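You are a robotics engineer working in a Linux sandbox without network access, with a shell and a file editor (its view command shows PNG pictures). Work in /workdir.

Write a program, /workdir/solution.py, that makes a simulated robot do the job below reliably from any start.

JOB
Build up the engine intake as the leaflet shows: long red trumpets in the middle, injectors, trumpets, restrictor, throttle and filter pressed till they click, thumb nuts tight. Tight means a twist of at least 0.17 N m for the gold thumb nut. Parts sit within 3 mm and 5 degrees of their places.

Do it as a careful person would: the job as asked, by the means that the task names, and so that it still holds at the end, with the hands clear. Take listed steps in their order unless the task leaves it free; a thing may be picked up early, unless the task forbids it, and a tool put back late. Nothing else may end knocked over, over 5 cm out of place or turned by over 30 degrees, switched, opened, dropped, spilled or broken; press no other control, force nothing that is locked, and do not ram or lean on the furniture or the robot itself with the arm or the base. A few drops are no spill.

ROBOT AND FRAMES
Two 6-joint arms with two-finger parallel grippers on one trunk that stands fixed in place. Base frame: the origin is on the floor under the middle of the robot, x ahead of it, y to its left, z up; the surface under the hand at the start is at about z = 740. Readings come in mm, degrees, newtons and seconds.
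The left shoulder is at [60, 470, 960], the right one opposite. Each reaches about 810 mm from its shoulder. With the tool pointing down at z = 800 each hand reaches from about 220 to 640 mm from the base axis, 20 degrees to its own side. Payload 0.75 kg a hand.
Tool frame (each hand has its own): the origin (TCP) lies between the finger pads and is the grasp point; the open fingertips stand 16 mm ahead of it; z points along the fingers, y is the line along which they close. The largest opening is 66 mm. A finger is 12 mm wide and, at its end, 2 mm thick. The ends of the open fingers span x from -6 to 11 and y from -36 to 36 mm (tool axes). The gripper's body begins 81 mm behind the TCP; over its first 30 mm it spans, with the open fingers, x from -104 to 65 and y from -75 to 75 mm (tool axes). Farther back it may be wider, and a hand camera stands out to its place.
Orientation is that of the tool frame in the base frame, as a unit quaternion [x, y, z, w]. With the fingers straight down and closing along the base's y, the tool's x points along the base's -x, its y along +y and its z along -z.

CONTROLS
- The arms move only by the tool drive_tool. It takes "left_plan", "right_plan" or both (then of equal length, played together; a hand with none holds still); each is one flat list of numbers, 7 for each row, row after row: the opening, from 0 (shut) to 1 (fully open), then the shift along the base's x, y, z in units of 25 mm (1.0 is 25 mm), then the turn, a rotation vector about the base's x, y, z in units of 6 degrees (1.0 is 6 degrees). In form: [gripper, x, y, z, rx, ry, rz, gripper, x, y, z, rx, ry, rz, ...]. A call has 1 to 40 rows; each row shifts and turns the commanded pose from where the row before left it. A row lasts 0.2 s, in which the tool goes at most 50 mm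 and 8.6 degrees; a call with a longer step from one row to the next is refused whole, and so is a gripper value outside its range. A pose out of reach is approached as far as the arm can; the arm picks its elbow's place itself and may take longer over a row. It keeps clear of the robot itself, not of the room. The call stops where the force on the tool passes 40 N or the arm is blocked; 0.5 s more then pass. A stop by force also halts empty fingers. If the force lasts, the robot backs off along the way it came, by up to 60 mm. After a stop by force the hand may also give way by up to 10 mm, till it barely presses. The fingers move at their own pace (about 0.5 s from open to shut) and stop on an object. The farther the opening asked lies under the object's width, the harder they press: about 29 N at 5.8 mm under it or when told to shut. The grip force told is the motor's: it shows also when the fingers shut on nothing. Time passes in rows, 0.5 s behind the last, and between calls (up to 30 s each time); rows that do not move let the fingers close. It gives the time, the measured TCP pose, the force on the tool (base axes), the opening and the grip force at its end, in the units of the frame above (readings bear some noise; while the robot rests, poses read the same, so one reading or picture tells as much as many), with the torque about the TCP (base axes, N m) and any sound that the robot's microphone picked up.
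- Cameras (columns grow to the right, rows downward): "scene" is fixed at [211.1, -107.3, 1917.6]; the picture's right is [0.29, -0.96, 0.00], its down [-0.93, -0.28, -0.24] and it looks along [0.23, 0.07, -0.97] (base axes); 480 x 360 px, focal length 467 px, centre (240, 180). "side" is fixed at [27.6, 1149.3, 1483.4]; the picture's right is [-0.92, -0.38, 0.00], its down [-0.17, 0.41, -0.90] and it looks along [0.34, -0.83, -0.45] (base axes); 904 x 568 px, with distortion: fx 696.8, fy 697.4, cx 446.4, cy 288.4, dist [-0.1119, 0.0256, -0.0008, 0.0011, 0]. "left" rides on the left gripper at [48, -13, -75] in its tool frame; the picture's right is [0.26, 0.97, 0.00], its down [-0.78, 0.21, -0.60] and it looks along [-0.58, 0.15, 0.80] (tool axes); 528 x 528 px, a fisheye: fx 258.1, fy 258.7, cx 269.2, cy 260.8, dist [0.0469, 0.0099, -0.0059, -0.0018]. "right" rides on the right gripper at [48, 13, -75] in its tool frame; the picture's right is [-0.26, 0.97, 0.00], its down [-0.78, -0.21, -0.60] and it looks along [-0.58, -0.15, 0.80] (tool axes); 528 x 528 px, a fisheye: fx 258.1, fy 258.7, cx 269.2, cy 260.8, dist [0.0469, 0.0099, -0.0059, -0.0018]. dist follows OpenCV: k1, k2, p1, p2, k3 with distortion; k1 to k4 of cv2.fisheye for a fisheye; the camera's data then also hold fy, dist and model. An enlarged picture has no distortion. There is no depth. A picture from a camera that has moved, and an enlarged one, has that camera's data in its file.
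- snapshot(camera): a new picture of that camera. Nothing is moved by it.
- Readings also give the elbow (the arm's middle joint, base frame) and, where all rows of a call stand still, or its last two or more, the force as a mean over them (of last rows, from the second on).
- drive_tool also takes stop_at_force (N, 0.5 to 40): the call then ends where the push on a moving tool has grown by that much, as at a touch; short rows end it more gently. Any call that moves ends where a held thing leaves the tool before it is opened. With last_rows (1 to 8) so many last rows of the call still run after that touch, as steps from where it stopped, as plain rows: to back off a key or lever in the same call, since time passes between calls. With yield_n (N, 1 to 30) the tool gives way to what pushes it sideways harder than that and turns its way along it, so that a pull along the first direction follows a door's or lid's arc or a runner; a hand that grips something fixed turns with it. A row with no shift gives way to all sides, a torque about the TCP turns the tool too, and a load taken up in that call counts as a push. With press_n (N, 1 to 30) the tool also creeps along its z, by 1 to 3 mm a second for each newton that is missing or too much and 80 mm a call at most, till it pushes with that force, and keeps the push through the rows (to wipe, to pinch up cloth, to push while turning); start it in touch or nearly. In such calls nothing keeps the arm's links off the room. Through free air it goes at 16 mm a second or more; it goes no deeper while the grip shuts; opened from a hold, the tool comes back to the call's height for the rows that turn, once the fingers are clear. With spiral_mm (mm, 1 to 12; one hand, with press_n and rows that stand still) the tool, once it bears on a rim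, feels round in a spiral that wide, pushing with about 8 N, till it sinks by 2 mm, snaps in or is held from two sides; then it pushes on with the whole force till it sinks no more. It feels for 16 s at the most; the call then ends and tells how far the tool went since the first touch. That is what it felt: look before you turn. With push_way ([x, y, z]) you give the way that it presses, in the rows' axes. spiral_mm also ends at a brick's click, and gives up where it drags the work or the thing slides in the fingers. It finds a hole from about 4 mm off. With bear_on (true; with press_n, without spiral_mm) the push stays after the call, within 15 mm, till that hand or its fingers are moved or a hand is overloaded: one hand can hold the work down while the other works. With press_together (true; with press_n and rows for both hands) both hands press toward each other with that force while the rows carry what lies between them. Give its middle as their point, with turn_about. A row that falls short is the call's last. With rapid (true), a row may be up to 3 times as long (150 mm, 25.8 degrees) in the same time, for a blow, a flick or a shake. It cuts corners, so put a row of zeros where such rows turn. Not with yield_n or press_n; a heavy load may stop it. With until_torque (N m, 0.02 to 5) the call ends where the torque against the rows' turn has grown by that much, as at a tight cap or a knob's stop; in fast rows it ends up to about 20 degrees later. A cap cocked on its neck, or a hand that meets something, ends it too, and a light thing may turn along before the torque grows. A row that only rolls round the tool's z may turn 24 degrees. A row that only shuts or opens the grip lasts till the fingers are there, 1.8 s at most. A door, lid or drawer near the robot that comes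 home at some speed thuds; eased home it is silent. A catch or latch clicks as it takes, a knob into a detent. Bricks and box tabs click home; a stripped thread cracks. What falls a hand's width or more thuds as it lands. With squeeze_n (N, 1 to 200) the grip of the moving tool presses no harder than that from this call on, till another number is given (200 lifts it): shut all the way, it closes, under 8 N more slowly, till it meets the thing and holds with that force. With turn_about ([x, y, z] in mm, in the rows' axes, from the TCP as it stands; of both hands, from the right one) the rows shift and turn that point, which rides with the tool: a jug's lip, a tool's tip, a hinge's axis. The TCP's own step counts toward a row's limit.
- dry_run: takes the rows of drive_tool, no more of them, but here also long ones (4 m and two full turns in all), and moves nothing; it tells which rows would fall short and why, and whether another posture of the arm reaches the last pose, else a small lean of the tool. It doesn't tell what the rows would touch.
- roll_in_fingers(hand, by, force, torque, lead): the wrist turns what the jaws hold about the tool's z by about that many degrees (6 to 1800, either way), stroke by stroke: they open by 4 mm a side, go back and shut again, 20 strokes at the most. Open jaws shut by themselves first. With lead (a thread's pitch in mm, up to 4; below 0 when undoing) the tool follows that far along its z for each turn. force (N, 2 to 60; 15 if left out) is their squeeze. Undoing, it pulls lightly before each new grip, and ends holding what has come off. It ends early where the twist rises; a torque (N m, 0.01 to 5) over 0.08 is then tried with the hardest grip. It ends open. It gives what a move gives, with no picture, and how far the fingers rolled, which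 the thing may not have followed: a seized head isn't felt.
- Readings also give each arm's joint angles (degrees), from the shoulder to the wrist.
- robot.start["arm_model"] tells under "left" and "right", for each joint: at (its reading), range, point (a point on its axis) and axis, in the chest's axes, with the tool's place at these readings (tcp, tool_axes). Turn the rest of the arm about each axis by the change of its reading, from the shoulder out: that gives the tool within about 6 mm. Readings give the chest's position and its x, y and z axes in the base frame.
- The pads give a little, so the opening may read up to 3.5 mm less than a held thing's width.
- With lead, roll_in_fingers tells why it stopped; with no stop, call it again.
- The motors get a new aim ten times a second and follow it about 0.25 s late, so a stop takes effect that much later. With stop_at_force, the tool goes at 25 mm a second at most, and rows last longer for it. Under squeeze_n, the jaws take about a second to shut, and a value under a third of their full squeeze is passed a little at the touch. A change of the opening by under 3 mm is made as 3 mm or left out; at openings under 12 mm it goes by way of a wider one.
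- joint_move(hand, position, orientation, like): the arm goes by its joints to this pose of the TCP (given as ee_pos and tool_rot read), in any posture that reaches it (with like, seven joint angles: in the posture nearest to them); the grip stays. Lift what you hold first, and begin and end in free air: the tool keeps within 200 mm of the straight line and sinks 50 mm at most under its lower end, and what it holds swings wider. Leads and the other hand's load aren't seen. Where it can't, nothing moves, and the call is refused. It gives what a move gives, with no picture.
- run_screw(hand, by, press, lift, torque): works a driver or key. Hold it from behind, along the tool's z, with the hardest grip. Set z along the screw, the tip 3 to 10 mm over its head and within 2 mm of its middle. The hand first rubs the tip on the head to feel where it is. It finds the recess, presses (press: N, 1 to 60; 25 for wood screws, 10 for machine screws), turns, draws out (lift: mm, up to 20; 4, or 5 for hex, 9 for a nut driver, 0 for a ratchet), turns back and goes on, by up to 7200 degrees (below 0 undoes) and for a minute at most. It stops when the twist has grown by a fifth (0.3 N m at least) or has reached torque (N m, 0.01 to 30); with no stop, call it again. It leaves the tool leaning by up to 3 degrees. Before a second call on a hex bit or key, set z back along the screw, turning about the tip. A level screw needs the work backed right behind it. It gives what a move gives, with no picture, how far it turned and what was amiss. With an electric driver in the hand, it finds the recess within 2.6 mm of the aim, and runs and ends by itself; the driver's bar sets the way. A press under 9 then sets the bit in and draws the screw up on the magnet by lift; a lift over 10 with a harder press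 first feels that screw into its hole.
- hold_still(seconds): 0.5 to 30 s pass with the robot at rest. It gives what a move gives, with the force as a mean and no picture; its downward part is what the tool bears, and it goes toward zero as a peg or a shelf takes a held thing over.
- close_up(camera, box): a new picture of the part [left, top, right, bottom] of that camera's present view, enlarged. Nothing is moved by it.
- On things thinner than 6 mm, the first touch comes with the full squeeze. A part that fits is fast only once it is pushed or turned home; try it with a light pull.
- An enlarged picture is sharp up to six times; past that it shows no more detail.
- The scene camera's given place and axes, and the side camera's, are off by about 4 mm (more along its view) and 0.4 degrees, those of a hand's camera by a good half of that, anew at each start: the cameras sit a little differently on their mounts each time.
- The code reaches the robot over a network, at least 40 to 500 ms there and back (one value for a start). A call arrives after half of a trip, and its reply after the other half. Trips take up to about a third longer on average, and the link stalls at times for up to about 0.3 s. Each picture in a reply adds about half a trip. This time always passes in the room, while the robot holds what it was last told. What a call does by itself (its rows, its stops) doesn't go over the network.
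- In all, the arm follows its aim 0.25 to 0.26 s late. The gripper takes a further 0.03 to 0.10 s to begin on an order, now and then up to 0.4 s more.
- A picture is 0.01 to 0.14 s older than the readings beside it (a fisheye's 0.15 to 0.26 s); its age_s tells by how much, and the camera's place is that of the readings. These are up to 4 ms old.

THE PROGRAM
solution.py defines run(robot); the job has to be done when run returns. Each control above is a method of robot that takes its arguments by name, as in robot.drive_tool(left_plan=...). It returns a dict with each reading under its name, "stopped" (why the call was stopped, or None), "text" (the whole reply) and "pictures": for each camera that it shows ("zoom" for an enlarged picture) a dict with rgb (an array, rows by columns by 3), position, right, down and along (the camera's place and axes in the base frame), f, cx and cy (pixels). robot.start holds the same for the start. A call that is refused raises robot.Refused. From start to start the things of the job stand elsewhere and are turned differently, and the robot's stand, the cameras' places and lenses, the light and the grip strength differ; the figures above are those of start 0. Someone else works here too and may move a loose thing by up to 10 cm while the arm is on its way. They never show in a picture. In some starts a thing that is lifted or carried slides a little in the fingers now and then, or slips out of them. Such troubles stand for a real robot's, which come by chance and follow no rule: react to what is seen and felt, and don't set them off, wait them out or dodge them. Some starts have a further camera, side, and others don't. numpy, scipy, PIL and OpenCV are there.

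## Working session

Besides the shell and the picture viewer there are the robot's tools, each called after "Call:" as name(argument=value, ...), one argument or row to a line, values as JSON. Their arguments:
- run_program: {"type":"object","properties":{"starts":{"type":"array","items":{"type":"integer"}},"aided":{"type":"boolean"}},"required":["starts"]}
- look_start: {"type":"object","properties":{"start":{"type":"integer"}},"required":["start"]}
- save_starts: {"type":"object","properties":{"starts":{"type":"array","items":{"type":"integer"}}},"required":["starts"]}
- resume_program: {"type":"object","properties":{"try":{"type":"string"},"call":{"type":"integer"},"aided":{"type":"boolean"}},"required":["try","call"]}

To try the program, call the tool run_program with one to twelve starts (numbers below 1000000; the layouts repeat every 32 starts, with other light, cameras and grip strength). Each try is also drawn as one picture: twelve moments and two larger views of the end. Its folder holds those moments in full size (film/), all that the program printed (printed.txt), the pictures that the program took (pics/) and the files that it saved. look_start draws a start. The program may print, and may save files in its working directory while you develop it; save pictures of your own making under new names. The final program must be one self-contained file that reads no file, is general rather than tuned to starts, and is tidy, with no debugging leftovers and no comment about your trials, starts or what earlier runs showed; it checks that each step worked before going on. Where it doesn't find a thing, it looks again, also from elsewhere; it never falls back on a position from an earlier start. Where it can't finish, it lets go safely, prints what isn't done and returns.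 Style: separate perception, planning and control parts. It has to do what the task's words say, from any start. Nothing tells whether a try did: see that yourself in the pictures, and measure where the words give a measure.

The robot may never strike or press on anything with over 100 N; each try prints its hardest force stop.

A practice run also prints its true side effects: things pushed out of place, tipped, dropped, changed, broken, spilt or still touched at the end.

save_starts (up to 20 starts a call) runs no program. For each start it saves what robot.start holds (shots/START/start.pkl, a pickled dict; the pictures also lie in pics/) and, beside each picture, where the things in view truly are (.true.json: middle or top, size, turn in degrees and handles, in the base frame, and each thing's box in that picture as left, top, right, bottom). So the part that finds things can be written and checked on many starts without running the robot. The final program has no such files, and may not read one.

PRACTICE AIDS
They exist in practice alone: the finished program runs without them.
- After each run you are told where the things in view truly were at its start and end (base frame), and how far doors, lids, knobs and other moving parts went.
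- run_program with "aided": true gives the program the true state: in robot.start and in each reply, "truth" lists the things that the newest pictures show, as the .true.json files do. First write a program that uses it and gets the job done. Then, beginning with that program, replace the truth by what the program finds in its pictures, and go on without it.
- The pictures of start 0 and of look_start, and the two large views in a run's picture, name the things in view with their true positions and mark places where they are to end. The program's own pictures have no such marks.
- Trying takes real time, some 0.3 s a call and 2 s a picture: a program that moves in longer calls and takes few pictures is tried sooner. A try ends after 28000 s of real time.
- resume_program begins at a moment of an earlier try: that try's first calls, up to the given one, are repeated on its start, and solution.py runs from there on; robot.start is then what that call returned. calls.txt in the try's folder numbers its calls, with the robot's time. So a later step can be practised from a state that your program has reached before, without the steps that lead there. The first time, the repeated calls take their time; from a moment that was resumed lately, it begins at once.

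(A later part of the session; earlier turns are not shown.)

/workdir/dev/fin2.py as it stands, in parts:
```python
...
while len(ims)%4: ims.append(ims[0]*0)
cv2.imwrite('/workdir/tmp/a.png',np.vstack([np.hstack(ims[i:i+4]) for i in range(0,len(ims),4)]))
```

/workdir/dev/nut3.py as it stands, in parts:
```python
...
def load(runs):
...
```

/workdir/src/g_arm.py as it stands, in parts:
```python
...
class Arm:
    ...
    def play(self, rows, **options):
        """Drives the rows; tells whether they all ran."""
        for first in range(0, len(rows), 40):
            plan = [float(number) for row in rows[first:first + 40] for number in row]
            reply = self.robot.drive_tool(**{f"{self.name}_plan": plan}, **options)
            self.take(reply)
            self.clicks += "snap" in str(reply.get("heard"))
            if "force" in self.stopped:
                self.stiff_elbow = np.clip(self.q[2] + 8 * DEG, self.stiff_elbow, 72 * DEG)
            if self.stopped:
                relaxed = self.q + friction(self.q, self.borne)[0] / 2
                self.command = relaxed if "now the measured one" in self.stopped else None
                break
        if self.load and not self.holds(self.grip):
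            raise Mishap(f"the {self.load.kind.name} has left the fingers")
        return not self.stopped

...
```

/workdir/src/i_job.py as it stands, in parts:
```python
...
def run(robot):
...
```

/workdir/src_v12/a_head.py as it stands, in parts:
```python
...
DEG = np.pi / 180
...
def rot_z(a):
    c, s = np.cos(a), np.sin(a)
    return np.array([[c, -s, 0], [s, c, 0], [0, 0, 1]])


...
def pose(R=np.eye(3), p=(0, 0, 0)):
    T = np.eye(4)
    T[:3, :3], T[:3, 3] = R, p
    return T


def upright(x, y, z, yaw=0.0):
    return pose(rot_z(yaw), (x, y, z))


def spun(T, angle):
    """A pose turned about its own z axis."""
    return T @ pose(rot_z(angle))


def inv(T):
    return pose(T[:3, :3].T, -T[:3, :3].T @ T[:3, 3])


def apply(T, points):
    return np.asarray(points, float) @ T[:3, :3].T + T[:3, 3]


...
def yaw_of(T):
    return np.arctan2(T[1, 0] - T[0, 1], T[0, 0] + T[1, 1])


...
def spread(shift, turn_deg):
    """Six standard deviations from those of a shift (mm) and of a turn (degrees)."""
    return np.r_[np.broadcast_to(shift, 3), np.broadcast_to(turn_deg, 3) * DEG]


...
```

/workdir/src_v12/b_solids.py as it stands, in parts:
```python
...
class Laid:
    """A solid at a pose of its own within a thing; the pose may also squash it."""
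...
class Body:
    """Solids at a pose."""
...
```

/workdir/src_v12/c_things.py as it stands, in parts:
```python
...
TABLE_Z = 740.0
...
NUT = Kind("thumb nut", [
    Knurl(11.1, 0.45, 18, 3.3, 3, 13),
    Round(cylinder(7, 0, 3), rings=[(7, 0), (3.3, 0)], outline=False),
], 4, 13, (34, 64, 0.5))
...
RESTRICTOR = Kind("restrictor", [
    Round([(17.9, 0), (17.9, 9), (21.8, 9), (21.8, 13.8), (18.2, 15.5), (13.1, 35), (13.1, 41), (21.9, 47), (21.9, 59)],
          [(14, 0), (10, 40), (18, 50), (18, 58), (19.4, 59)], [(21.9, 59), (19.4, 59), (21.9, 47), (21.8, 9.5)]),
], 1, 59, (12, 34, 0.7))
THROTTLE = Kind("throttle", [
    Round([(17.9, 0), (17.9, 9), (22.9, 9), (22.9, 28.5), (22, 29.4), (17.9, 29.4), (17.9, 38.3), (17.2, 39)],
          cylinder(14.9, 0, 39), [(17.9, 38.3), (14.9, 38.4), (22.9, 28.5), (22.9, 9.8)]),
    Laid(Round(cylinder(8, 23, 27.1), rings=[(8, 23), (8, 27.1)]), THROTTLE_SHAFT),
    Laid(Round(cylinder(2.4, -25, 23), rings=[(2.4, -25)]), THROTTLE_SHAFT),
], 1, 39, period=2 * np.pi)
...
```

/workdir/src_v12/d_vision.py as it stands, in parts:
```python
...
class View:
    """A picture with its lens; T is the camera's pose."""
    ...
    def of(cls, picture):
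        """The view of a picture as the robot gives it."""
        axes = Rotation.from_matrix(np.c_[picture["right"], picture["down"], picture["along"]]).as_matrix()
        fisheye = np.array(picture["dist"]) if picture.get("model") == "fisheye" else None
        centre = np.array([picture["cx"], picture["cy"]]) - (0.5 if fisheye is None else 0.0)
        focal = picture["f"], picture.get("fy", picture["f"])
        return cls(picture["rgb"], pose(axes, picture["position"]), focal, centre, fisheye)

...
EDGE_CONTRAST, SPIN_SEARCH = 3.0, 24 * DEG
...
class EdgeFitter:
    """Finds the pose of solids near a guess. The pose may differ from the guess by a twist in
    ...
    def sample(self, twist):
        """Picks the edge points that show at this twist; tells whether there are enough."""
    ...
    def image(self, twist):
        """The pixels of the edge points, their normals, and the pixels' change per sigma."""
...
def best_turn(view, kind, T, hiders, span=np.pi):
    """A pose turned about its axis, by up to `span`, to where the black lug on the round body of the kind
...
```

```bash
cd /workdir && sed -n 205,266p src/d_vision.py; sed -n 93,102p src/c_things.py; sed -n 136,152p src/c_things.py; awk '{print $1,$2,$4}' runs/059_start250/calls.txt | sed -n '835,884p' | tr '\n' ';' | sed 's/drive_tool/d/g'; python - <<'EOF'
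import cv2,numpy as np
ims=[]
for n in (2141,2143,2157,2161,2163,2175):
    im=cv2.imread(f'runs/059_start236/pics/{n}_zoom.png'); print(im.shape)
    im=cv2.resize(im,(520,520),interpolation=cv2.INTER_AREA); im=(255*(im/255.)**.65).astype(np.uint8); cv2.putText(im,str(n),(3,20),0,.7,(0,255,255),2); ims.append(im)
cv2.imwrite('tmp/a.png',np.vstack([np.hstack(ims[:3]),np.hstack(ims[3:])]))
EOF
```

```text
            if not self.sample(twist):
                continue
            while blur > 1.5:
                (twist,), blur = self.candidates(twist, 1.3 * blur, max(1.5, round(blur / 2, 1)), 1)
            fits.append(self.polish(twist, (2.0, 1.5, 1.0)))
        if not fits or not self.sample(max(fits, key=merit).twist):
            return Fit(self.guess)
        best = self.polish(max(fits, key=merit).twist, (1.0,))
        if tries > 1:
            _, ways = np.linalg.eigh(best.info * np.outer(self.sigma, self.sigma))
            across = np.einsum("nk,nkj->nj", *self.image(best.twist)[1:])
            for way in ways.T:
                size = 4.0 / (np.abs(across @ way).max() + 1e-9)
                for step in (-size, size) if size < 2.5 else ():
                    best = max(best, self.polish(best.twist + step * way * self.sigma, (2.0, 1.5, 1.0)), key=merit)
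        return self.polish(best.twist, (1.0, 0.8)) if self.sample(best.twist) else Fit(self.guess)


def best_turn(view, kind, T, hiders, span=np.pi):
    """A pose turned about its axis, by up to `span`, to where the black lug on the round body of the kind
    meets the most edges and the least light. Other kinds keep their pose."""
    if kind not in (INJECTOR, THROTTLE):
        return T
    body, lug, *rest = kind.solids
    turns = np.arange(-round(span / (3 * DEG)), round(span / (3 * DEG)) + 1) * 3 * DEG
    edges, light = np.where(turns == 0, 1e-3, 0), np.full(len(turns), np.inf)
    for k, turn in enumerate(turns):
        fitter = EdgeFitter(view, [lug, *rest], spun(T, turn), np.zeros(6), hiders=[Body([body], T), *hiders], step=1.0)
        if fitter.sample(np.zeros(6)):
            uv, normals, _ = fitter.image(np.zeros(6))
            directions = (normals[:, 0] - 1j * normals[:, 1]) ** 2
            edges[k] = (view.sampled(view.field(1.5), uv) @ directions).real / np.sqrt(len(uv))
            inside = 0.75 * fitter.points[lug.distance(fitter.points) < 0.1] + 0.125 * (lug.low + lug.high)
            if len(inside) > 12:
                light[k] = view.sampled(view.rgb, view.project(apply(fitter.guess, inside))).max(1).mean() + 5
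    light[np.isinf(light)] = min(light.min(), 255)
    return spun(T, turns[np.argmax(edges / light * np.where(turns == 0, 1.15, 1))])


def spin_doubt(kind):
    """By how many degrees a thing may be turned about its axis from where it is thought to be."""
    return 5 if kind in (INJECTOR, THROTTLE, NUT) else 1.5 if kind.period else 0


def best(fits):
    return max(fits, key=lambda fit: fit.support, default=Fit(None))


def fit_resting(view, kind, guess, shift, tilt_deg, hiders, body_only=False, tries=4):
    """Fits a thing that stands or lies within about `shift` (x, y, z) of a guess."""
    solids, spin = (kind.solids[:1], 0) if body_only else (kind.solids, spin_doubt(kind))
    turns = (tilt_deg, tilt_deg, spin) if abs(guess[2, 2]) > 0.7 else (spin, 4, 2 * shift[0])
    pivot = upright(*apply(guess, kind.middle), np.arctan2(guess[1, 2], guess[0, 2]))
    fit = EdgeFitter(view, solids, guess, spread(shift, turns), pivot, hiders).run(tries)
    return fit if body_only else Fit(best_turn(view, kind, fit.T, hiders, SPIN_SEARCH), fit.support)


def fit_any_spin(view, kind, guess, shift, tilt_deg, hiders):
    """Like fit_resting, for a thing that may be turned about its axis by any angle."""
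    if kind in (INJECTOR, THROTTLE):
        guess = best_turn(view, kind, fit_resting(view, kind, guess, shift, tilt_deg, hiders, True).T, hiders)
    return fit_resting(view, kind, guess, shift, tilt_deg, hiders)
          [(14, 0), (10, 40), (18, 50), (18, 58), (19.4, 59)], [(21.9, 59), (19.4, 59), (21.9, 47), (21.8, 9.5)]),
], 1, 59, (12, 34, 0.7))
THROTTLE = Kind("throttle", [
    Round([(17.9, 0), (17.9, 9), (22.9, 9), (22.9, 28.5), (22, 29.4), (17.9, 29.4), (17.9, 38.3), (17.2, 39)],
          cylinder(14.9, 0, 39), [(17.9, 38.3), (14.9, 38.4), (22.9, 28.5), (22.9, 9.8)]),
    Laid(Round(cylinder(8, 23, 27.1), rings=[(8, 23), (8, 27.1)]), THROTTLE_SHAFT),
    Laid(Round(cylinder(2.4, -25, 23), rings=[(2.4, -25)]), THROTTLE_SHAFT),
], 1, 39, period=2 * np.pi)
FILTER = Kind("air filter", [
    Round([(28.5, 0), (28.5, 12.1), (27.6, 12.1), (23.1, 51.3), (24.5, 51.3), (24.5, 60.4), (12, 62.3)],

    def __init__(self, kind, x, y, z, depth, rest=0.0, host=None):
        self.kind, self.T, self.depth, self.rest, self.host = kind, pose(p=(x, y, z)), depth, rest, host


LEAFLET_STEPS = (
    ("injectors", [Seat(INJECTOR, FRONT_X, y, 15.5, 10.5, 1.5) for y in CYLINDERS_Y]),
    ("rail pillars", [Seat(PILLAR, FRONT_X, y, PLATE_Z, FRONT_TIP_Z - PLATE_Z) for y in STUDS_Y]),
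    ("fuel rail", [Seat(RAIL, FRONT_X, 0, 60, FRONT_TIP_Z - 60)]),
    ("nuts on the rail", [Seat(NUT, FRONT_X, y, 78, FRONT_TIP_Z - 78, 6.3) for y in STUDS_Y]),
    ("trumpets", [Seat(LONG if abs(y) < 70 else SHORT, 0, y, 48, 8, 1.5) for y in CYLINDERS_Y]),
    ("plenum cover", [Seat(COVER, 0, 0, DECK_Z, REAR_TIP_Z - DECK_Z)]),
    ("nuts on the cover", [Seat(NUT, 0, y, 118, REAR_TIP_Z - 118, 6.3) for y in STUDS_Y]),
    ("restrictor", [Seat(RESTRICTOR, 0, 0, 123, 9, 1.5, COVER)]),
    ("throttle", [Seat(THROTTLE, 0, 0, 173, 9, 1.5, RESTRICTOR)]),
    ("air filter", [Seat(FILTER, 0, 0, 202.8, 9, 1.2, THROTTLE)]),
)
835 1387.8 snapshot;836 1390.2 d;837 1391.6 d;838 1393.0 d;839 1394.6 d;840 1396.0 d;841 1397.8 d;842 1397.9 close_up;843 1400.2 d;844 1401.2 d;845 1403.0 d;846 1403.1 close_up;847 1405.8 d;848 1405.9 close_up;849 1408.2 d;850 1409.4 d;851 1410.2 d;852 1411.8 d;853 1413.6 d;854 1415.5 d;855 1417.3 d;856 1419.1 d;857 1419.9 d;858 1421.7 d;859 1421.8 close_up;860 1426.4 d;861 1426.5 close_up;862 1428.5 d;863 1429.7 d;864 1431.0 d;865 1432.2 d;866 1433.8 d;867 1435.6 d;868 1435.7 close_up;869 1436.2 close_up;870 1436.7 close_up;871 1441.4 d;872 1441.5 close_up;873 1442.0 snapshot;874 1444.4 d;875 1445.6 d;876 1446.8 d;877 1448.0 d;878 1449.8 d;879 1451.5 d;880 1453.3 d;881 1454.5 d;882 1456.3 d;883 1463.8 d;884 1463.9 close_up;(528, 528, 3)
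(528, 528, 3)
(528, 528, 3)
(528, 528, 3)
(528, 528, 3)
(528, 528, 3)
```

View /workdir/tmp/a.png

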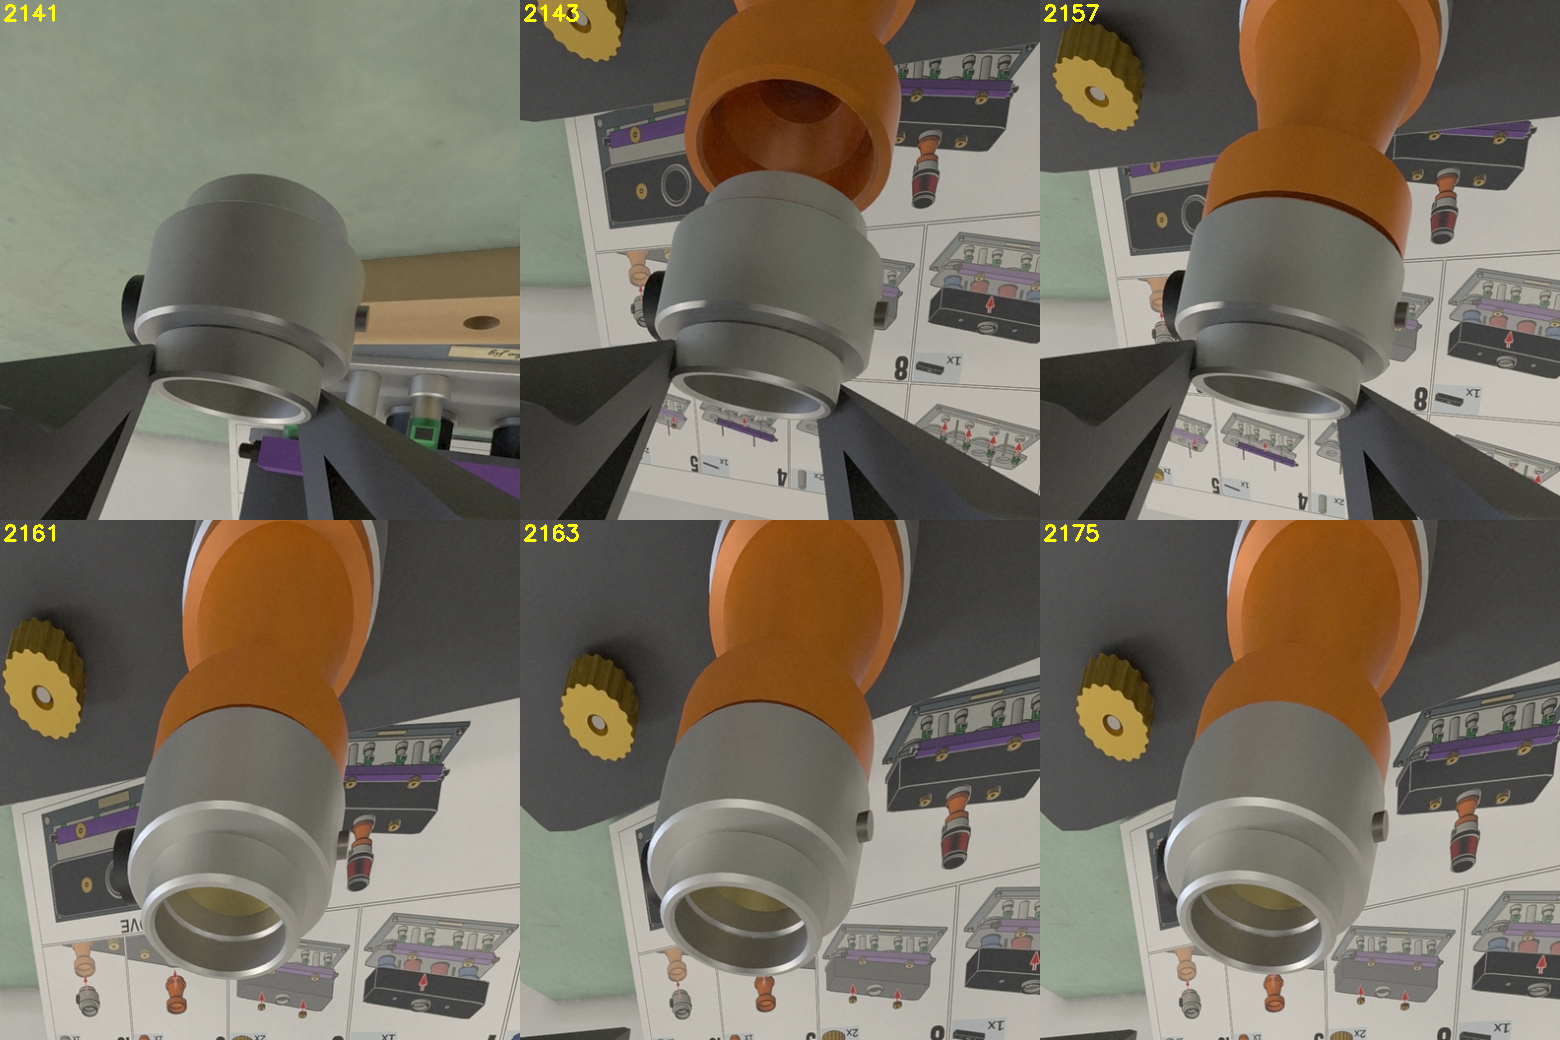

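```bash
cd /workdir && cat dev/vis.py | head -60; grep -n "class View" -A48 src/d_vision.py | head -80; grep -n "SPIN_SEARCH" src/*.py
```

```text
import sys,glob,pickle,time,os; os.environ["OMP_NUM_THREADS"]="1"
sys.path.insert(0,'/workdir/dev')
from an import sheet,plot,perr,Cam,load,tri
import kin
for f in sorted(glob.glob('/workdir/src/*.py')): exec(compile(open(f).read(),f,'exec'))
np.set_printoptions(precision=2,suppress=True,linewidth=200)
def draw(view,fitter,fit,im=None,s=2,col=(255,0,255)):
    if im is None: im=cv2.resize(view.rgb,None,fx=s,fy=s,interpolation=cv2.INTER_CUBIC)
    if not hasattr(fitter,'points') or len(fitter.points)<1: return im
    uv,n,_=fitter.image(fit.twist); gap,st=fitter.offsets(uv,n,0.8)
    for p,g,w in zip(uv,gap,st):
        cv2.circle(im,tuple(np.round(((p+0.5)*s-0.5)*16).astype(int)),14,(0,255,0) if abs(g)<0.8 and w>0.4 else col,-1,cv2.LINE_AA,4)
    return im
6:class View:
7-    """A picture with its lens; T is the camera's pose."""
8-
9-    def __init__(self, rgb, T, focal, centre, fisheye=None):
10-        self.rgb, self.T, self.fisheye = rgb, T, fisheye
11-        self.focal, self.centre = np.array(focal, float), np.array(centre, float)
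12-        self.size = np.array(rgb.shape[1::-1])
13-        self._slopes, self._fields = None, {}
14-
15-    @classmethod
16-    def of(cls, picture):
17-        """The view of a picture as the robot gives it."""
18-        axes = Rotation.from_matrix(np.c_[picture["right"], picture["down"], picture["along"]]).as_matrix()
19-        fisheye = np.array(picture["dist"]) if picture.get("model") == "fisheye" else None
20-        centre = np.array([picture["cx"], picture["cy"]]) - (0.5 if fisheye is None else 0.0)
21-        focal = picture["f"], picture.get("fy", picture["f"])
22-        return cls(picture["rgb"], pose(axes, picture["position"]), focal, centre, fisheye)
23-
24-    def shrunk(self, factor):
25-        size = np.round(self.size * factor).astype(int)
26-        scale = size / self.size
27-        return View(cv2.resize(self.rgb, tuple(size), interpolation=cv2.INTER_AREA), self.T, self.focal * scale,
28-                    (self.centre + 0.5) * scale - 0.5, self.fisheye)
29-
30-    def matrix(self):
31-        return np.array([[self.focal[0], 0, self.centre[0]], [0, self.focal[1], self.centre[1]], [0, 0, 1]])
32-
33-    def pixels(self, P):
34-        """Where points in the camera's frame show."""
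35-        if self.fisheye is None:
36-            return P[..., :2] / np.maximum(P[..., 2:], 1e-3) * self.focal + self.centre
37-        r = length(P[..., :2]) + 1e-9
38-        angle = np.minimum(np.arctan2(r, P[..., 2]), 1.4)
39-        bent = angle * np.polyval(np.r_[self.fisheye[::-1], 1], angle ** 2)
40-        return P[..., :2] * (bent / r)[..., None] * self.focal + self.centre
41-
42-    def project(self, points):
43-        return self.pixels(apply(inv(self.T), points))
44-
45-    def contains(self, uv, margin=5):
46-        inside = ((uv > margin) & (uv < self.size - 1 - margin)).all(-1)
47-        if self.fisheye is not None:
48-            inside &= length((uv - self.centre) / self.focal) < 1.11
49-        return inside
50-
51-    def sampled(self, image, uv):
52-        u, v = np.clip(np.round(uv).astype(int), 0, self.size - 1).T
53-        return image[v, u]
54-
src/d_vision.py:77:EDGE_CONTRAST, SPIN_SEARCH = 3.0, 24 * DEG
src/d_vision.py:259:    return fit if body_only else Fit(best_turn(view, kind, fit.T, hiders, SPIN_SEARCH), fit.support)
src/ee_bench.py:140:            return Fit(inv(tool) @ best_turn(view, kind, fit.T, hiders, SPIN_SEARCH), fit.support)
```

```bash
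cd /workdir/dev && cat > p18.py <<'EOF'
from vis import *
import json
D='/workdir/runs/059_start236/pics/'
def V(n):
    j=json.load(open(D+n+'.json')); j['rgb']=cv2.imread(D+n+'.png')[...,::-1].copy(); return View.of(j)
jig=upright(605,15,TABLE_Z,0)
ims=[]
for n in ('2157','2161','2163','2175'):
    v=V(n+'_zoom')
    # stack = restrictor + cover, fitted with a free pose
    X=v.T[:3,3]+v.T[:3,2]*(932-v.T[2,3])/v.T[2,2]
    T0=upright(X[0],X[1],913,0)
    bestf=None
    for dz in (-8,0,8):
        c=v.T[:3,3]+v.T[:3,2]*(932+dz-v.T[2,3])/v.T[2,2]
        f=EdgeFitter(v,THROTTLE.solids[:1],upright(c[0],c[1],913+dz,0),spread(6,(4,4,0))).run(6)
        if bestf is None or f.support>bestf.support: bestf=f
    T=bestf.T
    sol=[Laid(s,pose(p=(0,0,-50))) for s in RESTRICTOR.solids]+THROTTLE.solids[:1]
    f=EdgeFitter(v,sol,T,spread(1.5,(1.5,1.5,0))).run(4); T=f.T
    # yaw of the cover by the nut at y=-70
    best_n=max(((EdgeFitter(v,NUT.solids,spun(T,a*DEG)@pose(p=(0,-70,118-173))@pose(rot_z(b*DEG)),spread(0.7,(0.5,0.5,5))).run(2),a) for a in range(-8,9,2) for b in (0,11)),key=lambda x:x[0].support)
    p=apply(inv(T),best_n[0].T[:3,3]); yaw=np.arctan2(p[0],-p[1]); Tj=spun(T,yaw)
    out=[]
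    for a in (-18,-12,-6,0,6,12,18):
        g=EdgeFitter(v,THROTTLE.solids,spun(Tj,a*DEG),spread(0.3,(0.3,0.3,5))).run(4); out.append('%d>%.1f(%.2f)'%(a,yaw_of(inv(Tj)@g.T)/DEG,g.support))
    print(n,'sup %.2f nut %.2f'%(f.support,best_n[0].support),p.round(1),*out,'| best_turn %.0f'%(yaw_of(inv(Tj)@best_turn(v,THROTTLE,Tj,[],SPIN_SEARCH))/DEG))
    row=[]
    for a in (-13,0,13):
        F=EdgeFitter(v,THROTTLE.solids[1:],spun(Tj,a*DEG),np.zeros(6),hiders=[Body(THROTTLE.solids[:1],Tj)],step=0.7); F.sample(np.zeros(6))
        im=cv2.resize((255*(v.rgb/255.)**.6).astype(np.uint8),None,fx=2,fy=2,interpolation=cv2.INTER_CUBIC)
        for q in F.image(np.zeros(6))[0]: cv2.circle(im,tuple(((q+.5)*2-.5).round().astype(int)),1,(0,255,0),-1)
        im=im[500:800,200:760].copy(); cv2.putText(im,'%s %d'%(n,a),(3,20),0,.7,(255,255,0),2); row.append(im)
    ims.append(np.hstack(row))
cv2.imwrite('/workdir/tmp/a.png',np.vstack(ims)[...,::-1])
EOF
python p18.py
```

```text
2157 sup 0.01 nut 0.32 [ -4.9 -69.8 -54.9] -18>-18.0(0.02) -12>-12.0(0.01) -6>-6.0(0.01) 0>-0.0(0.01) 6>6.0(0.01) 12>12.0(0.01) 18>18.0(0.01) | best_turn -18
2161 sup 0.00 nut 0.00 [ -9.7 -69.3 -55. ] -18>-18.0(0.00) -12>-12.0(0.00) -6>-6.0(0.00) 0>0.0(0.00) 6>6.0(0.00) 12>12.0(0.00) 18>18.0(0.00) | best_turn 0
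2163 sup 0.00 nut 0.00 [ -9.7 -69.3 -55. ] -18>-18.0(0.00) -12>-12.0(0.00) -6>-6.0(0.00) 0>0.0(0.00) 6>6.0(0.00) 12>12.0(0.00) 18>18.0(0.00) | best_turn 0
2175 sup 0.00 nut 0.00 [ -9.7 -69.3 -55. ] -18>-18.0(0.00) -12>-12.0(0.00) -6>-6.0(0.00) 0>0.0(0.00) 6>6.0(0.00) 12>12.0(0.00) 18>18.0(0.00) | best_turn 0
```

View /workdir/tmp/a.png

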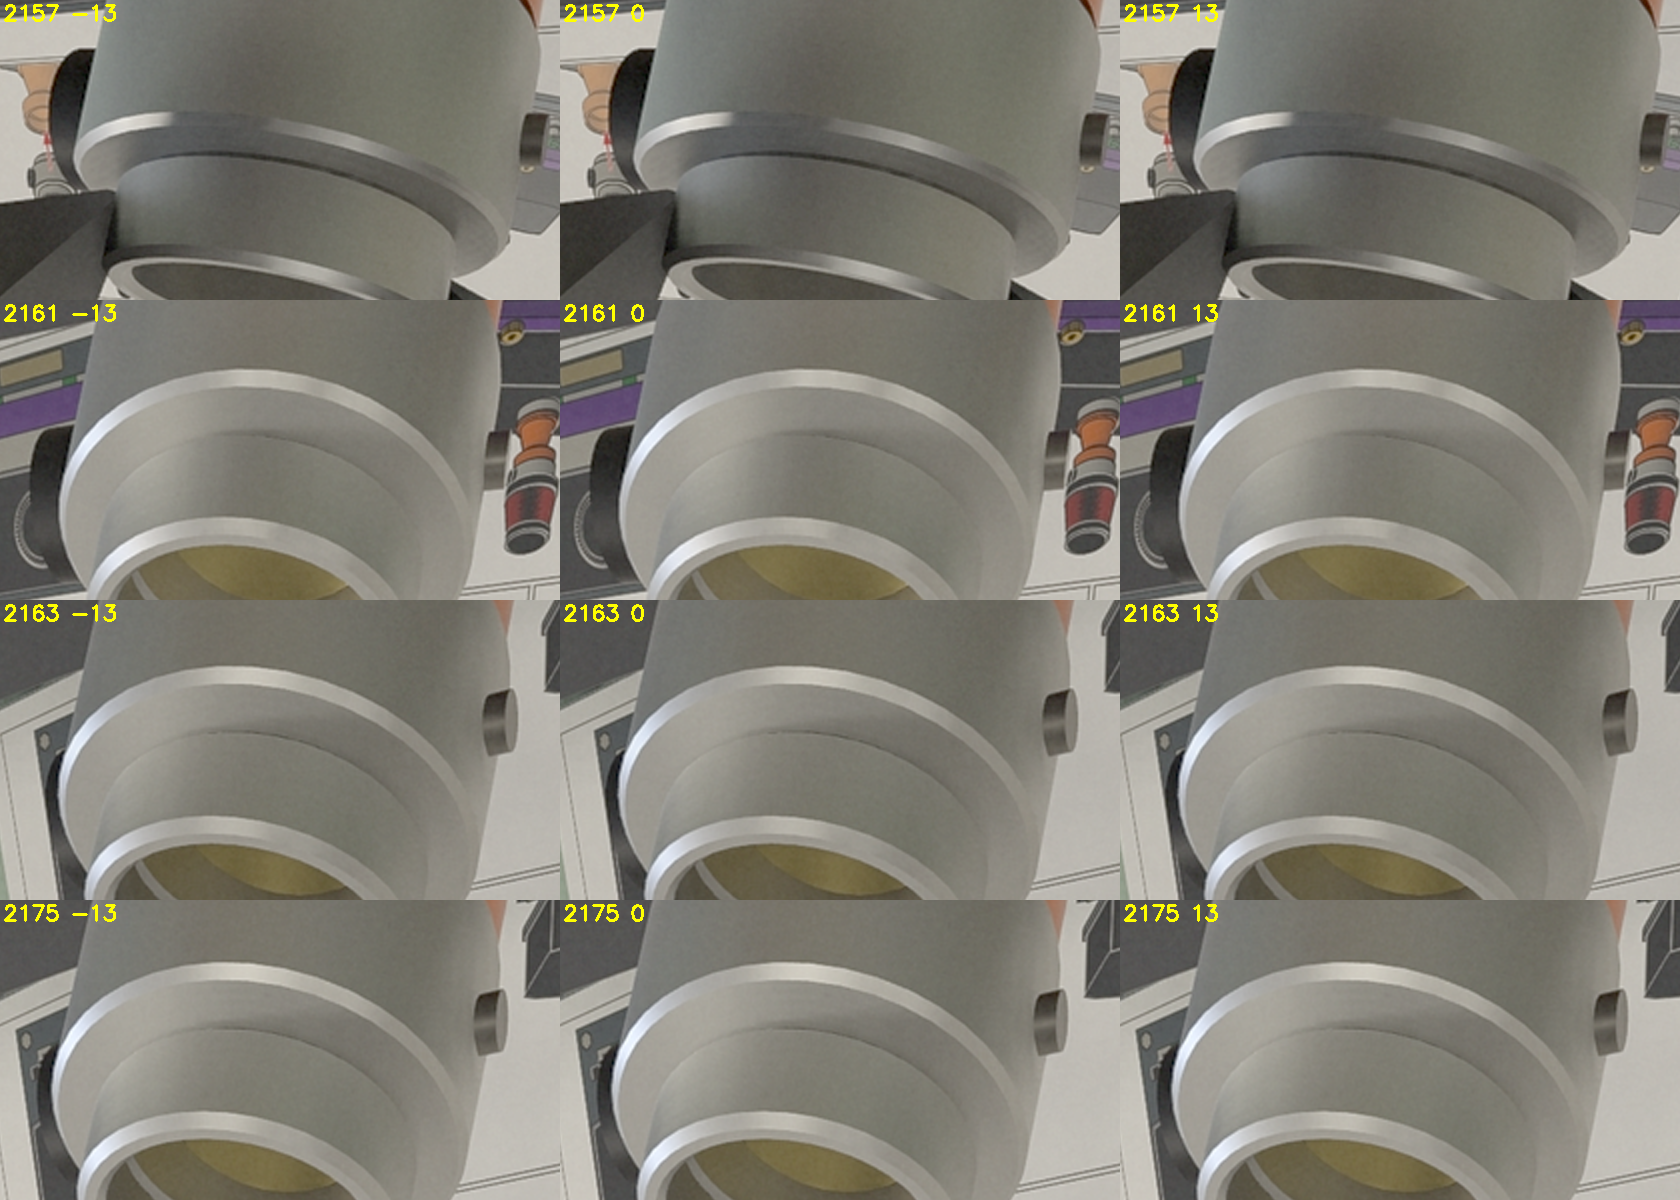

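```bash
cd /workdir/dev && python - <<'EOF'
s=open('p18.py').read()
s=s.replace("""    for dz in (-8,0,8):
        c=v.T[:3,3]+v.T[:3,2]*(932+dz-v.T[2,3])/v.T[2,2]
        f=EdgeFitter(v,THROTTLE.solids[:1],upright(c[0],c[1],913+dz,0),spread(6,(4,4,0))).run(6)
""","""    for w in (200,210,220,230):
        d=np.r_[((np.array([250,300.])-v.centre)/v.focal),1]; c=apply(v.T,d*v.focal[0]*45.8/w)
        f=EdgeFitter(v,THROTTLE.solids[:1],upright(c[0],c[1],c[2]-19,0),spread(5,(4,4,0))).run(6)
""")
open('p18.py','w').write(s)
EOF
python p18.py; cat /workdir/runs/059_start236/pics/2163_zoom.json
```

```text
2157 sup 0.55 nut 0.83 [ -4.3 -70.6 -54.9] -18>-16.7(0.53) -12>-1.3(0.63) -6>-1.3(0.63) 0>-1.2(0.63) 6>-1.2(0.63) 12>12.2(0.57) 18>17.2(0.59) | best_turn 0
2161 sup 0.65 nut 0.40 [ -4.2 -69.4 -54.9] -18>-15.7(0.63) -12>-1.2(0.69) -6>-1.1(0.69) 0>-1.1(0.69) 6>6.2(0.65) 12>11.5(0.66) 18>21.4(0.68) | best_turn -3
2163 sup 0.67 nut 0.44 [ -3.  -69.9 -55.4] -18>-12.7(0.67) -12>-2.8(0.72) -6>-2.0(0.73) 0>-2.0(0.72) 6>-1.9(0.72) 12>13.6(0.70) 18>18.1(0.70) | best_turn -3
2175 sup 0.67 nut 0.40 [ -3.3 -70.4 -55.1] -18>-14.4(0.64) -12>-2.4(0.69) -6>-2.3(0.69) 0>-2.1(0.69) 6>7.4(0.66) 12>10.7(0.66) 18>17.4(0.66) | best_turn -15
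{"position": [522.1, 66.2, 1010.7], "right": [0.5692, 0.8142, -0.1149], "down": [0.0867, 0.0795, 0.9931], "along": [0.8177, -0.5752, -0.0254], "f": 447.1, "cx": 196.6, "cy": 649.2, "age_s": 0.205}
```

View /workdir/tmp/a.png

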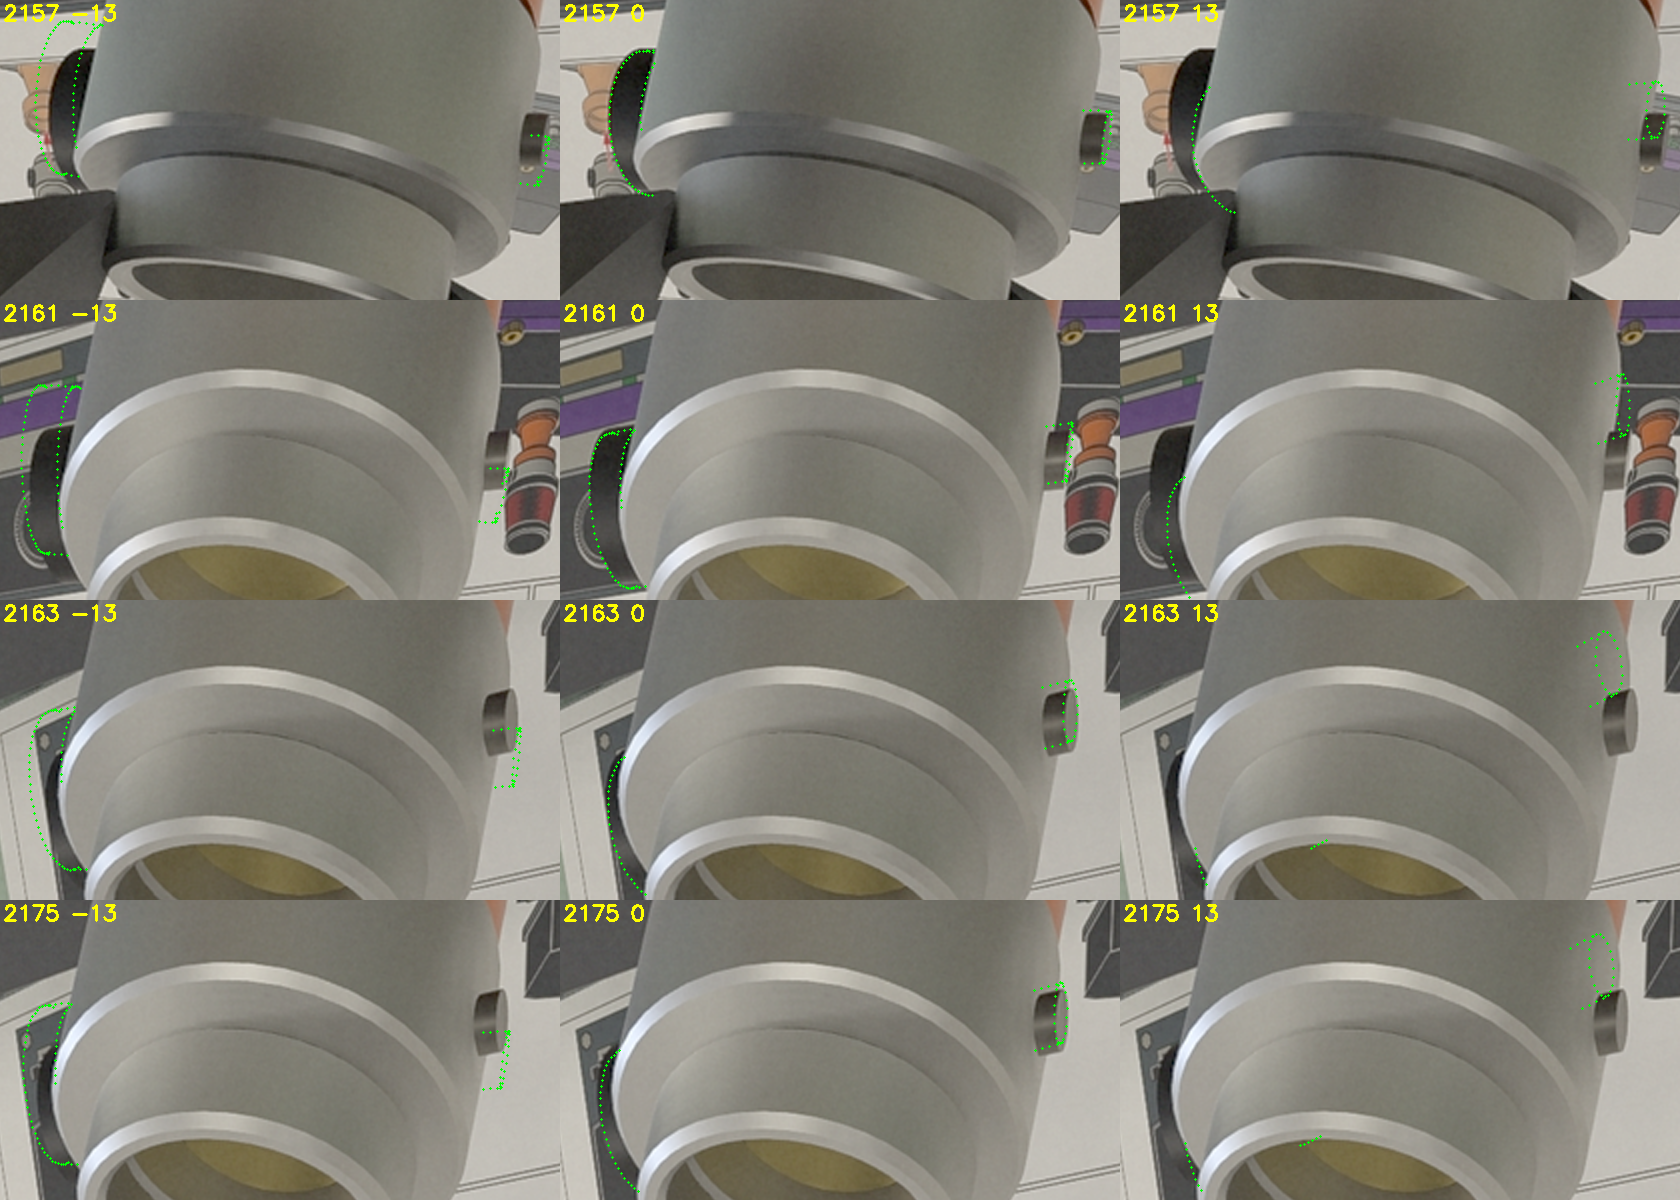

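```bash
cd /workdir; python - <<'EOF'
import cv2,numpy as np
ims=[]
for n in ('928_zoom','930_zoom','932_zoom','933_left','993_zoom','995_zoom','1003_zoom','996_left'):
    im=cv2.imread(f'runs/059_start250/pics/{n}.png')
    im=cv2.resize(im,(440,440),interpolation=cv2.INTER_AREA); im=(255*(im/255.)**.65).astype(np.uint8); cv2.putText(im,str(n),(3,20),0,.7,(0,255,255),2); ims.append(im)
cv2.imwrite('tmp/a.png',np.vstack([np.hstack(ims[:4]),np.hstack(ims[4:])]))
EOF
sed -n 56,92p src/c_things.py; cat dev/p14.py; for n in 921_zoom 928_zoom 932_zoom 988_zoom 993_zoom 995_zoom; do cat runs/059_start250/pics/$n.json; echo; done
```

```text
            [(11, PLATE_Z), (5.3, BOSS_Z - 0.8)], at=(FRONT_X, y)) for y in CYLINDERS_Y],
    *[Round(cylinder(2.85, PLATE_Z, FRONT_TIP_Z), at=(FRONT_X, y)) for y in STUDS_Y],
    *[Round(cylinder(2.85, DECK_Z, REAR_TIP_Z), at=(0, y)) for y in STUDS_Y],
], 1, DECK_Z, period=2 * np.pi)
LEAFLET = Kind("leaflet", [board(210, 149, 259)], 1, 2, period=2 * np.pi)
RACK = Kind("rack", [Slab(rectangle(-20, 20, -105, 105), 0, 17, sparse=1.5)], 1, 17, (20, 50, 0.3), np.pi)
INJECTOR = Kind("injector", [
    Round([(4.2, 0), (4.9, 0.9), (4.9, 11), (7.7, 11), (7.7, 23), (8, 23), (8, 40), (5.6, 44.5), (4.9, 44.5),
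           (4.9, 51.3), (3.4, 52.8)],
          rings=[(4.9, 0.9), (7.7, 11), (8, 23), (4.9, 51.3), (3.4, 52.8)]),
    Slab(rectangle(-15.4, -6, -6, 6), 29.4, 38, levels=(29.4,)),
    Laid(Slab(rectangle(30.3, 36.7, -4.3, 4.3), 0, 15.4), pose(rot_y(-np.pi / 2))),
], 4, 52.8, (105, 160, 0.42), 2 * np.pi)
PILLAR = Kind("pillar", [
    Round(cylinder(9, 0, 46), [(4.2, 0), (3.25, 1), (3.25, 45), (4.2, 46)],
          [(9, 45.3), (3.25, 45), (4.2, 46), (9, 0.7), (4.2, 0), (3.25, 1)]),
], 2, 45.3)
RAIL = Kind("fuel rail", [
    Slab(rectangle(-11, 11, -122, 122), 0, 18, holes=[(0, y, 3.5) for y in STUDS_Y], levels=(0, 18)),
    Slab(rectangle(-7, 7, -138, 138), 2, 16, levels=()),
], 1, 18, (250, 300, 0.35), np.pi)
RAIL_CUPS = [Round(cylinder(5.3, 0, 8), rings=[(5.3, 0)], at=(0, y), outline=False) for y in CYLINDERS_Y]
TOPPLED_RAIL = Kind("toppled fuel rail", [Laid(solid, RAIL_ON_ITS_SIDE) for solid in RAIL.solids], 0, 22,
                    period=2 * np.pi)
NUT = Kind("thumb nut", [
    Knurl(11.1, 0.45, 18, 3.3, 3, 13),
    Round(cylinder(7, 0, 3), rings=[(7, 0), (3.3, 0)], outline=False),
], 4, 13, (34, 64, 0.5))
SHORT = Kind("short trumpet", trumpet(36), 2, 36, (195, 240, 0.45))
LONG = Kind("long trumpet", trumpet(50), 2, 50, (-16, 12, 0.6))
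COVER = Kind("plenum cover", [
    Slab(clipped(41, 145, 5.2, 17.4), 0, 62, holes=[(0, y, 3.7) for y in STUDS_Y], sparse=2),
    Round([(23.1, 62), (23.1, 75), (21.9, 76)], [(18.2, 62), (18.2, 75), (19.2, 76)],
          [(23.1, 75), (21.9, 76), (18.2, 75), (23.1, 63)]),
], 1, 62, period=np.pi)
RESTRICTOR = Kind("restrictor", [
    Round([(17.9, 0), (17.9, 9), (21.8, 9), (21.8, 13.8), (18.2, 15.5), (13.1, 35), (13.1, 41), (21.9, 47), (21.9, 59)],
from p1 import *
def upto(things,n):
    jig=things[0]
    for name,seats in LEAFLET_STEPS[:n]:
        for seat in seats:
            t=next(t for t in things if t.kind is seat.kind and t.seat is None); t.seat=seat; t.T=jig.T@seat.T
if __name__=='__main__':
  for i in map(int,sys.argv[1:]):
    things=layout(i); upto(things,5); jig=things[0]; seat=LEAFLET_STEPS[5][1][0]; cover=next(t for t in things if t.kind is COVER)
    print('layout',i,jig.T[:2,3].round(),'cover',cover.T[:2,3].round())
    P=Planner(arms,things,table); g=GRIPS[COVER]
    for arm in arms:
        poses,costs=P.stances(arm,cover,g,jig.T@seat.T,seat.depth+12,USUAL)
        for k,s in enumerate(SLANTS):
            if np.isfinite(costs[k]).any():
                j=costs[k].argmin(); T=poses[k,j]
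                print('  ',arm.name,'lean %.0f h %.0f cost %.1f'%(lean_of(T)/DEG,heading_of(T)/DEG,costs[k,j]),[(arm.calibration.joints(shifted(T,z*UP))[[2,4]]/DEG).round() for z in (0,86)])
    m=P.way(cover,cover.T,[],jig.T@seat.T,seat.depth+12,USUAL); r=P.way(cover,cover.T,[np.eye(4)],jig.T@seat.T,seat.depth+12,USUAL)
    print('   direct %.1f relay %.1f'%(m.cost,r.cost), r.arm and r.goal[:2,3])
{"position": [335.6, -106.0, 838.6], "right": [0.78, 0.6054, -0.1587], "down": [0.1686, 0.041, 0.9849], "along": [0.6028, -0.7949, -0.07], "f": 343.6, "cx": 194.8, "cy": 572.9, "age_s": 0.212}
{"position": [337.8, -102.0, 842.0], "right": [0.7876, 0.5928, -0.168], "down": [0.1839, 0.034, 0.9823], "along": [0.5881, -0.8046, -0.0822], "f": 393.8, "cx": 243.0, "cy": 458.0, "age_s": 0.209}
{"position": [551.3, 132.2, 872.1], "right": [0.783, 0.6009, -0.1605], "down": [0.1607, 0.054, 0.9856], "along": [0.6009, -0.7975, -0.0543], "f": 423.1, "cx": 245.0, "cy": 423.7, "age_s": 0.219}
{"position": [377.4, 37.8, 858.5], "right": [0.9816, 0.1401, -0.1297], "down": [0.1576, -0.2118, 0.9645], "along": [0.1077, -0.9672, -0.23], "f": 384.6, "cx": 207.7, "cy": 588.1, "age_s": 0.197}
{"position": [378.6, 29.7, 864.2], "right": [0.9803, 0.1525, -0.1251], "down": [0.1553, -0.206, 0.9661], "along": [0.1216, -0.9666, -0.2256], "f": 407.8, "cx": 249.3, "cy": 453.2, "age_s": 0.2}
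{"position": [541.9, 117.3, 890.6], "right": [0.6432, 0.7533, -0.1379], "down": [0.2699, -0.0545, 0.9613], "along": [0.7167, -0.6555, -0.2383], "f": 423.7, "cx": 240.9, "cy": 441.3, "age_s": 0.21}
```

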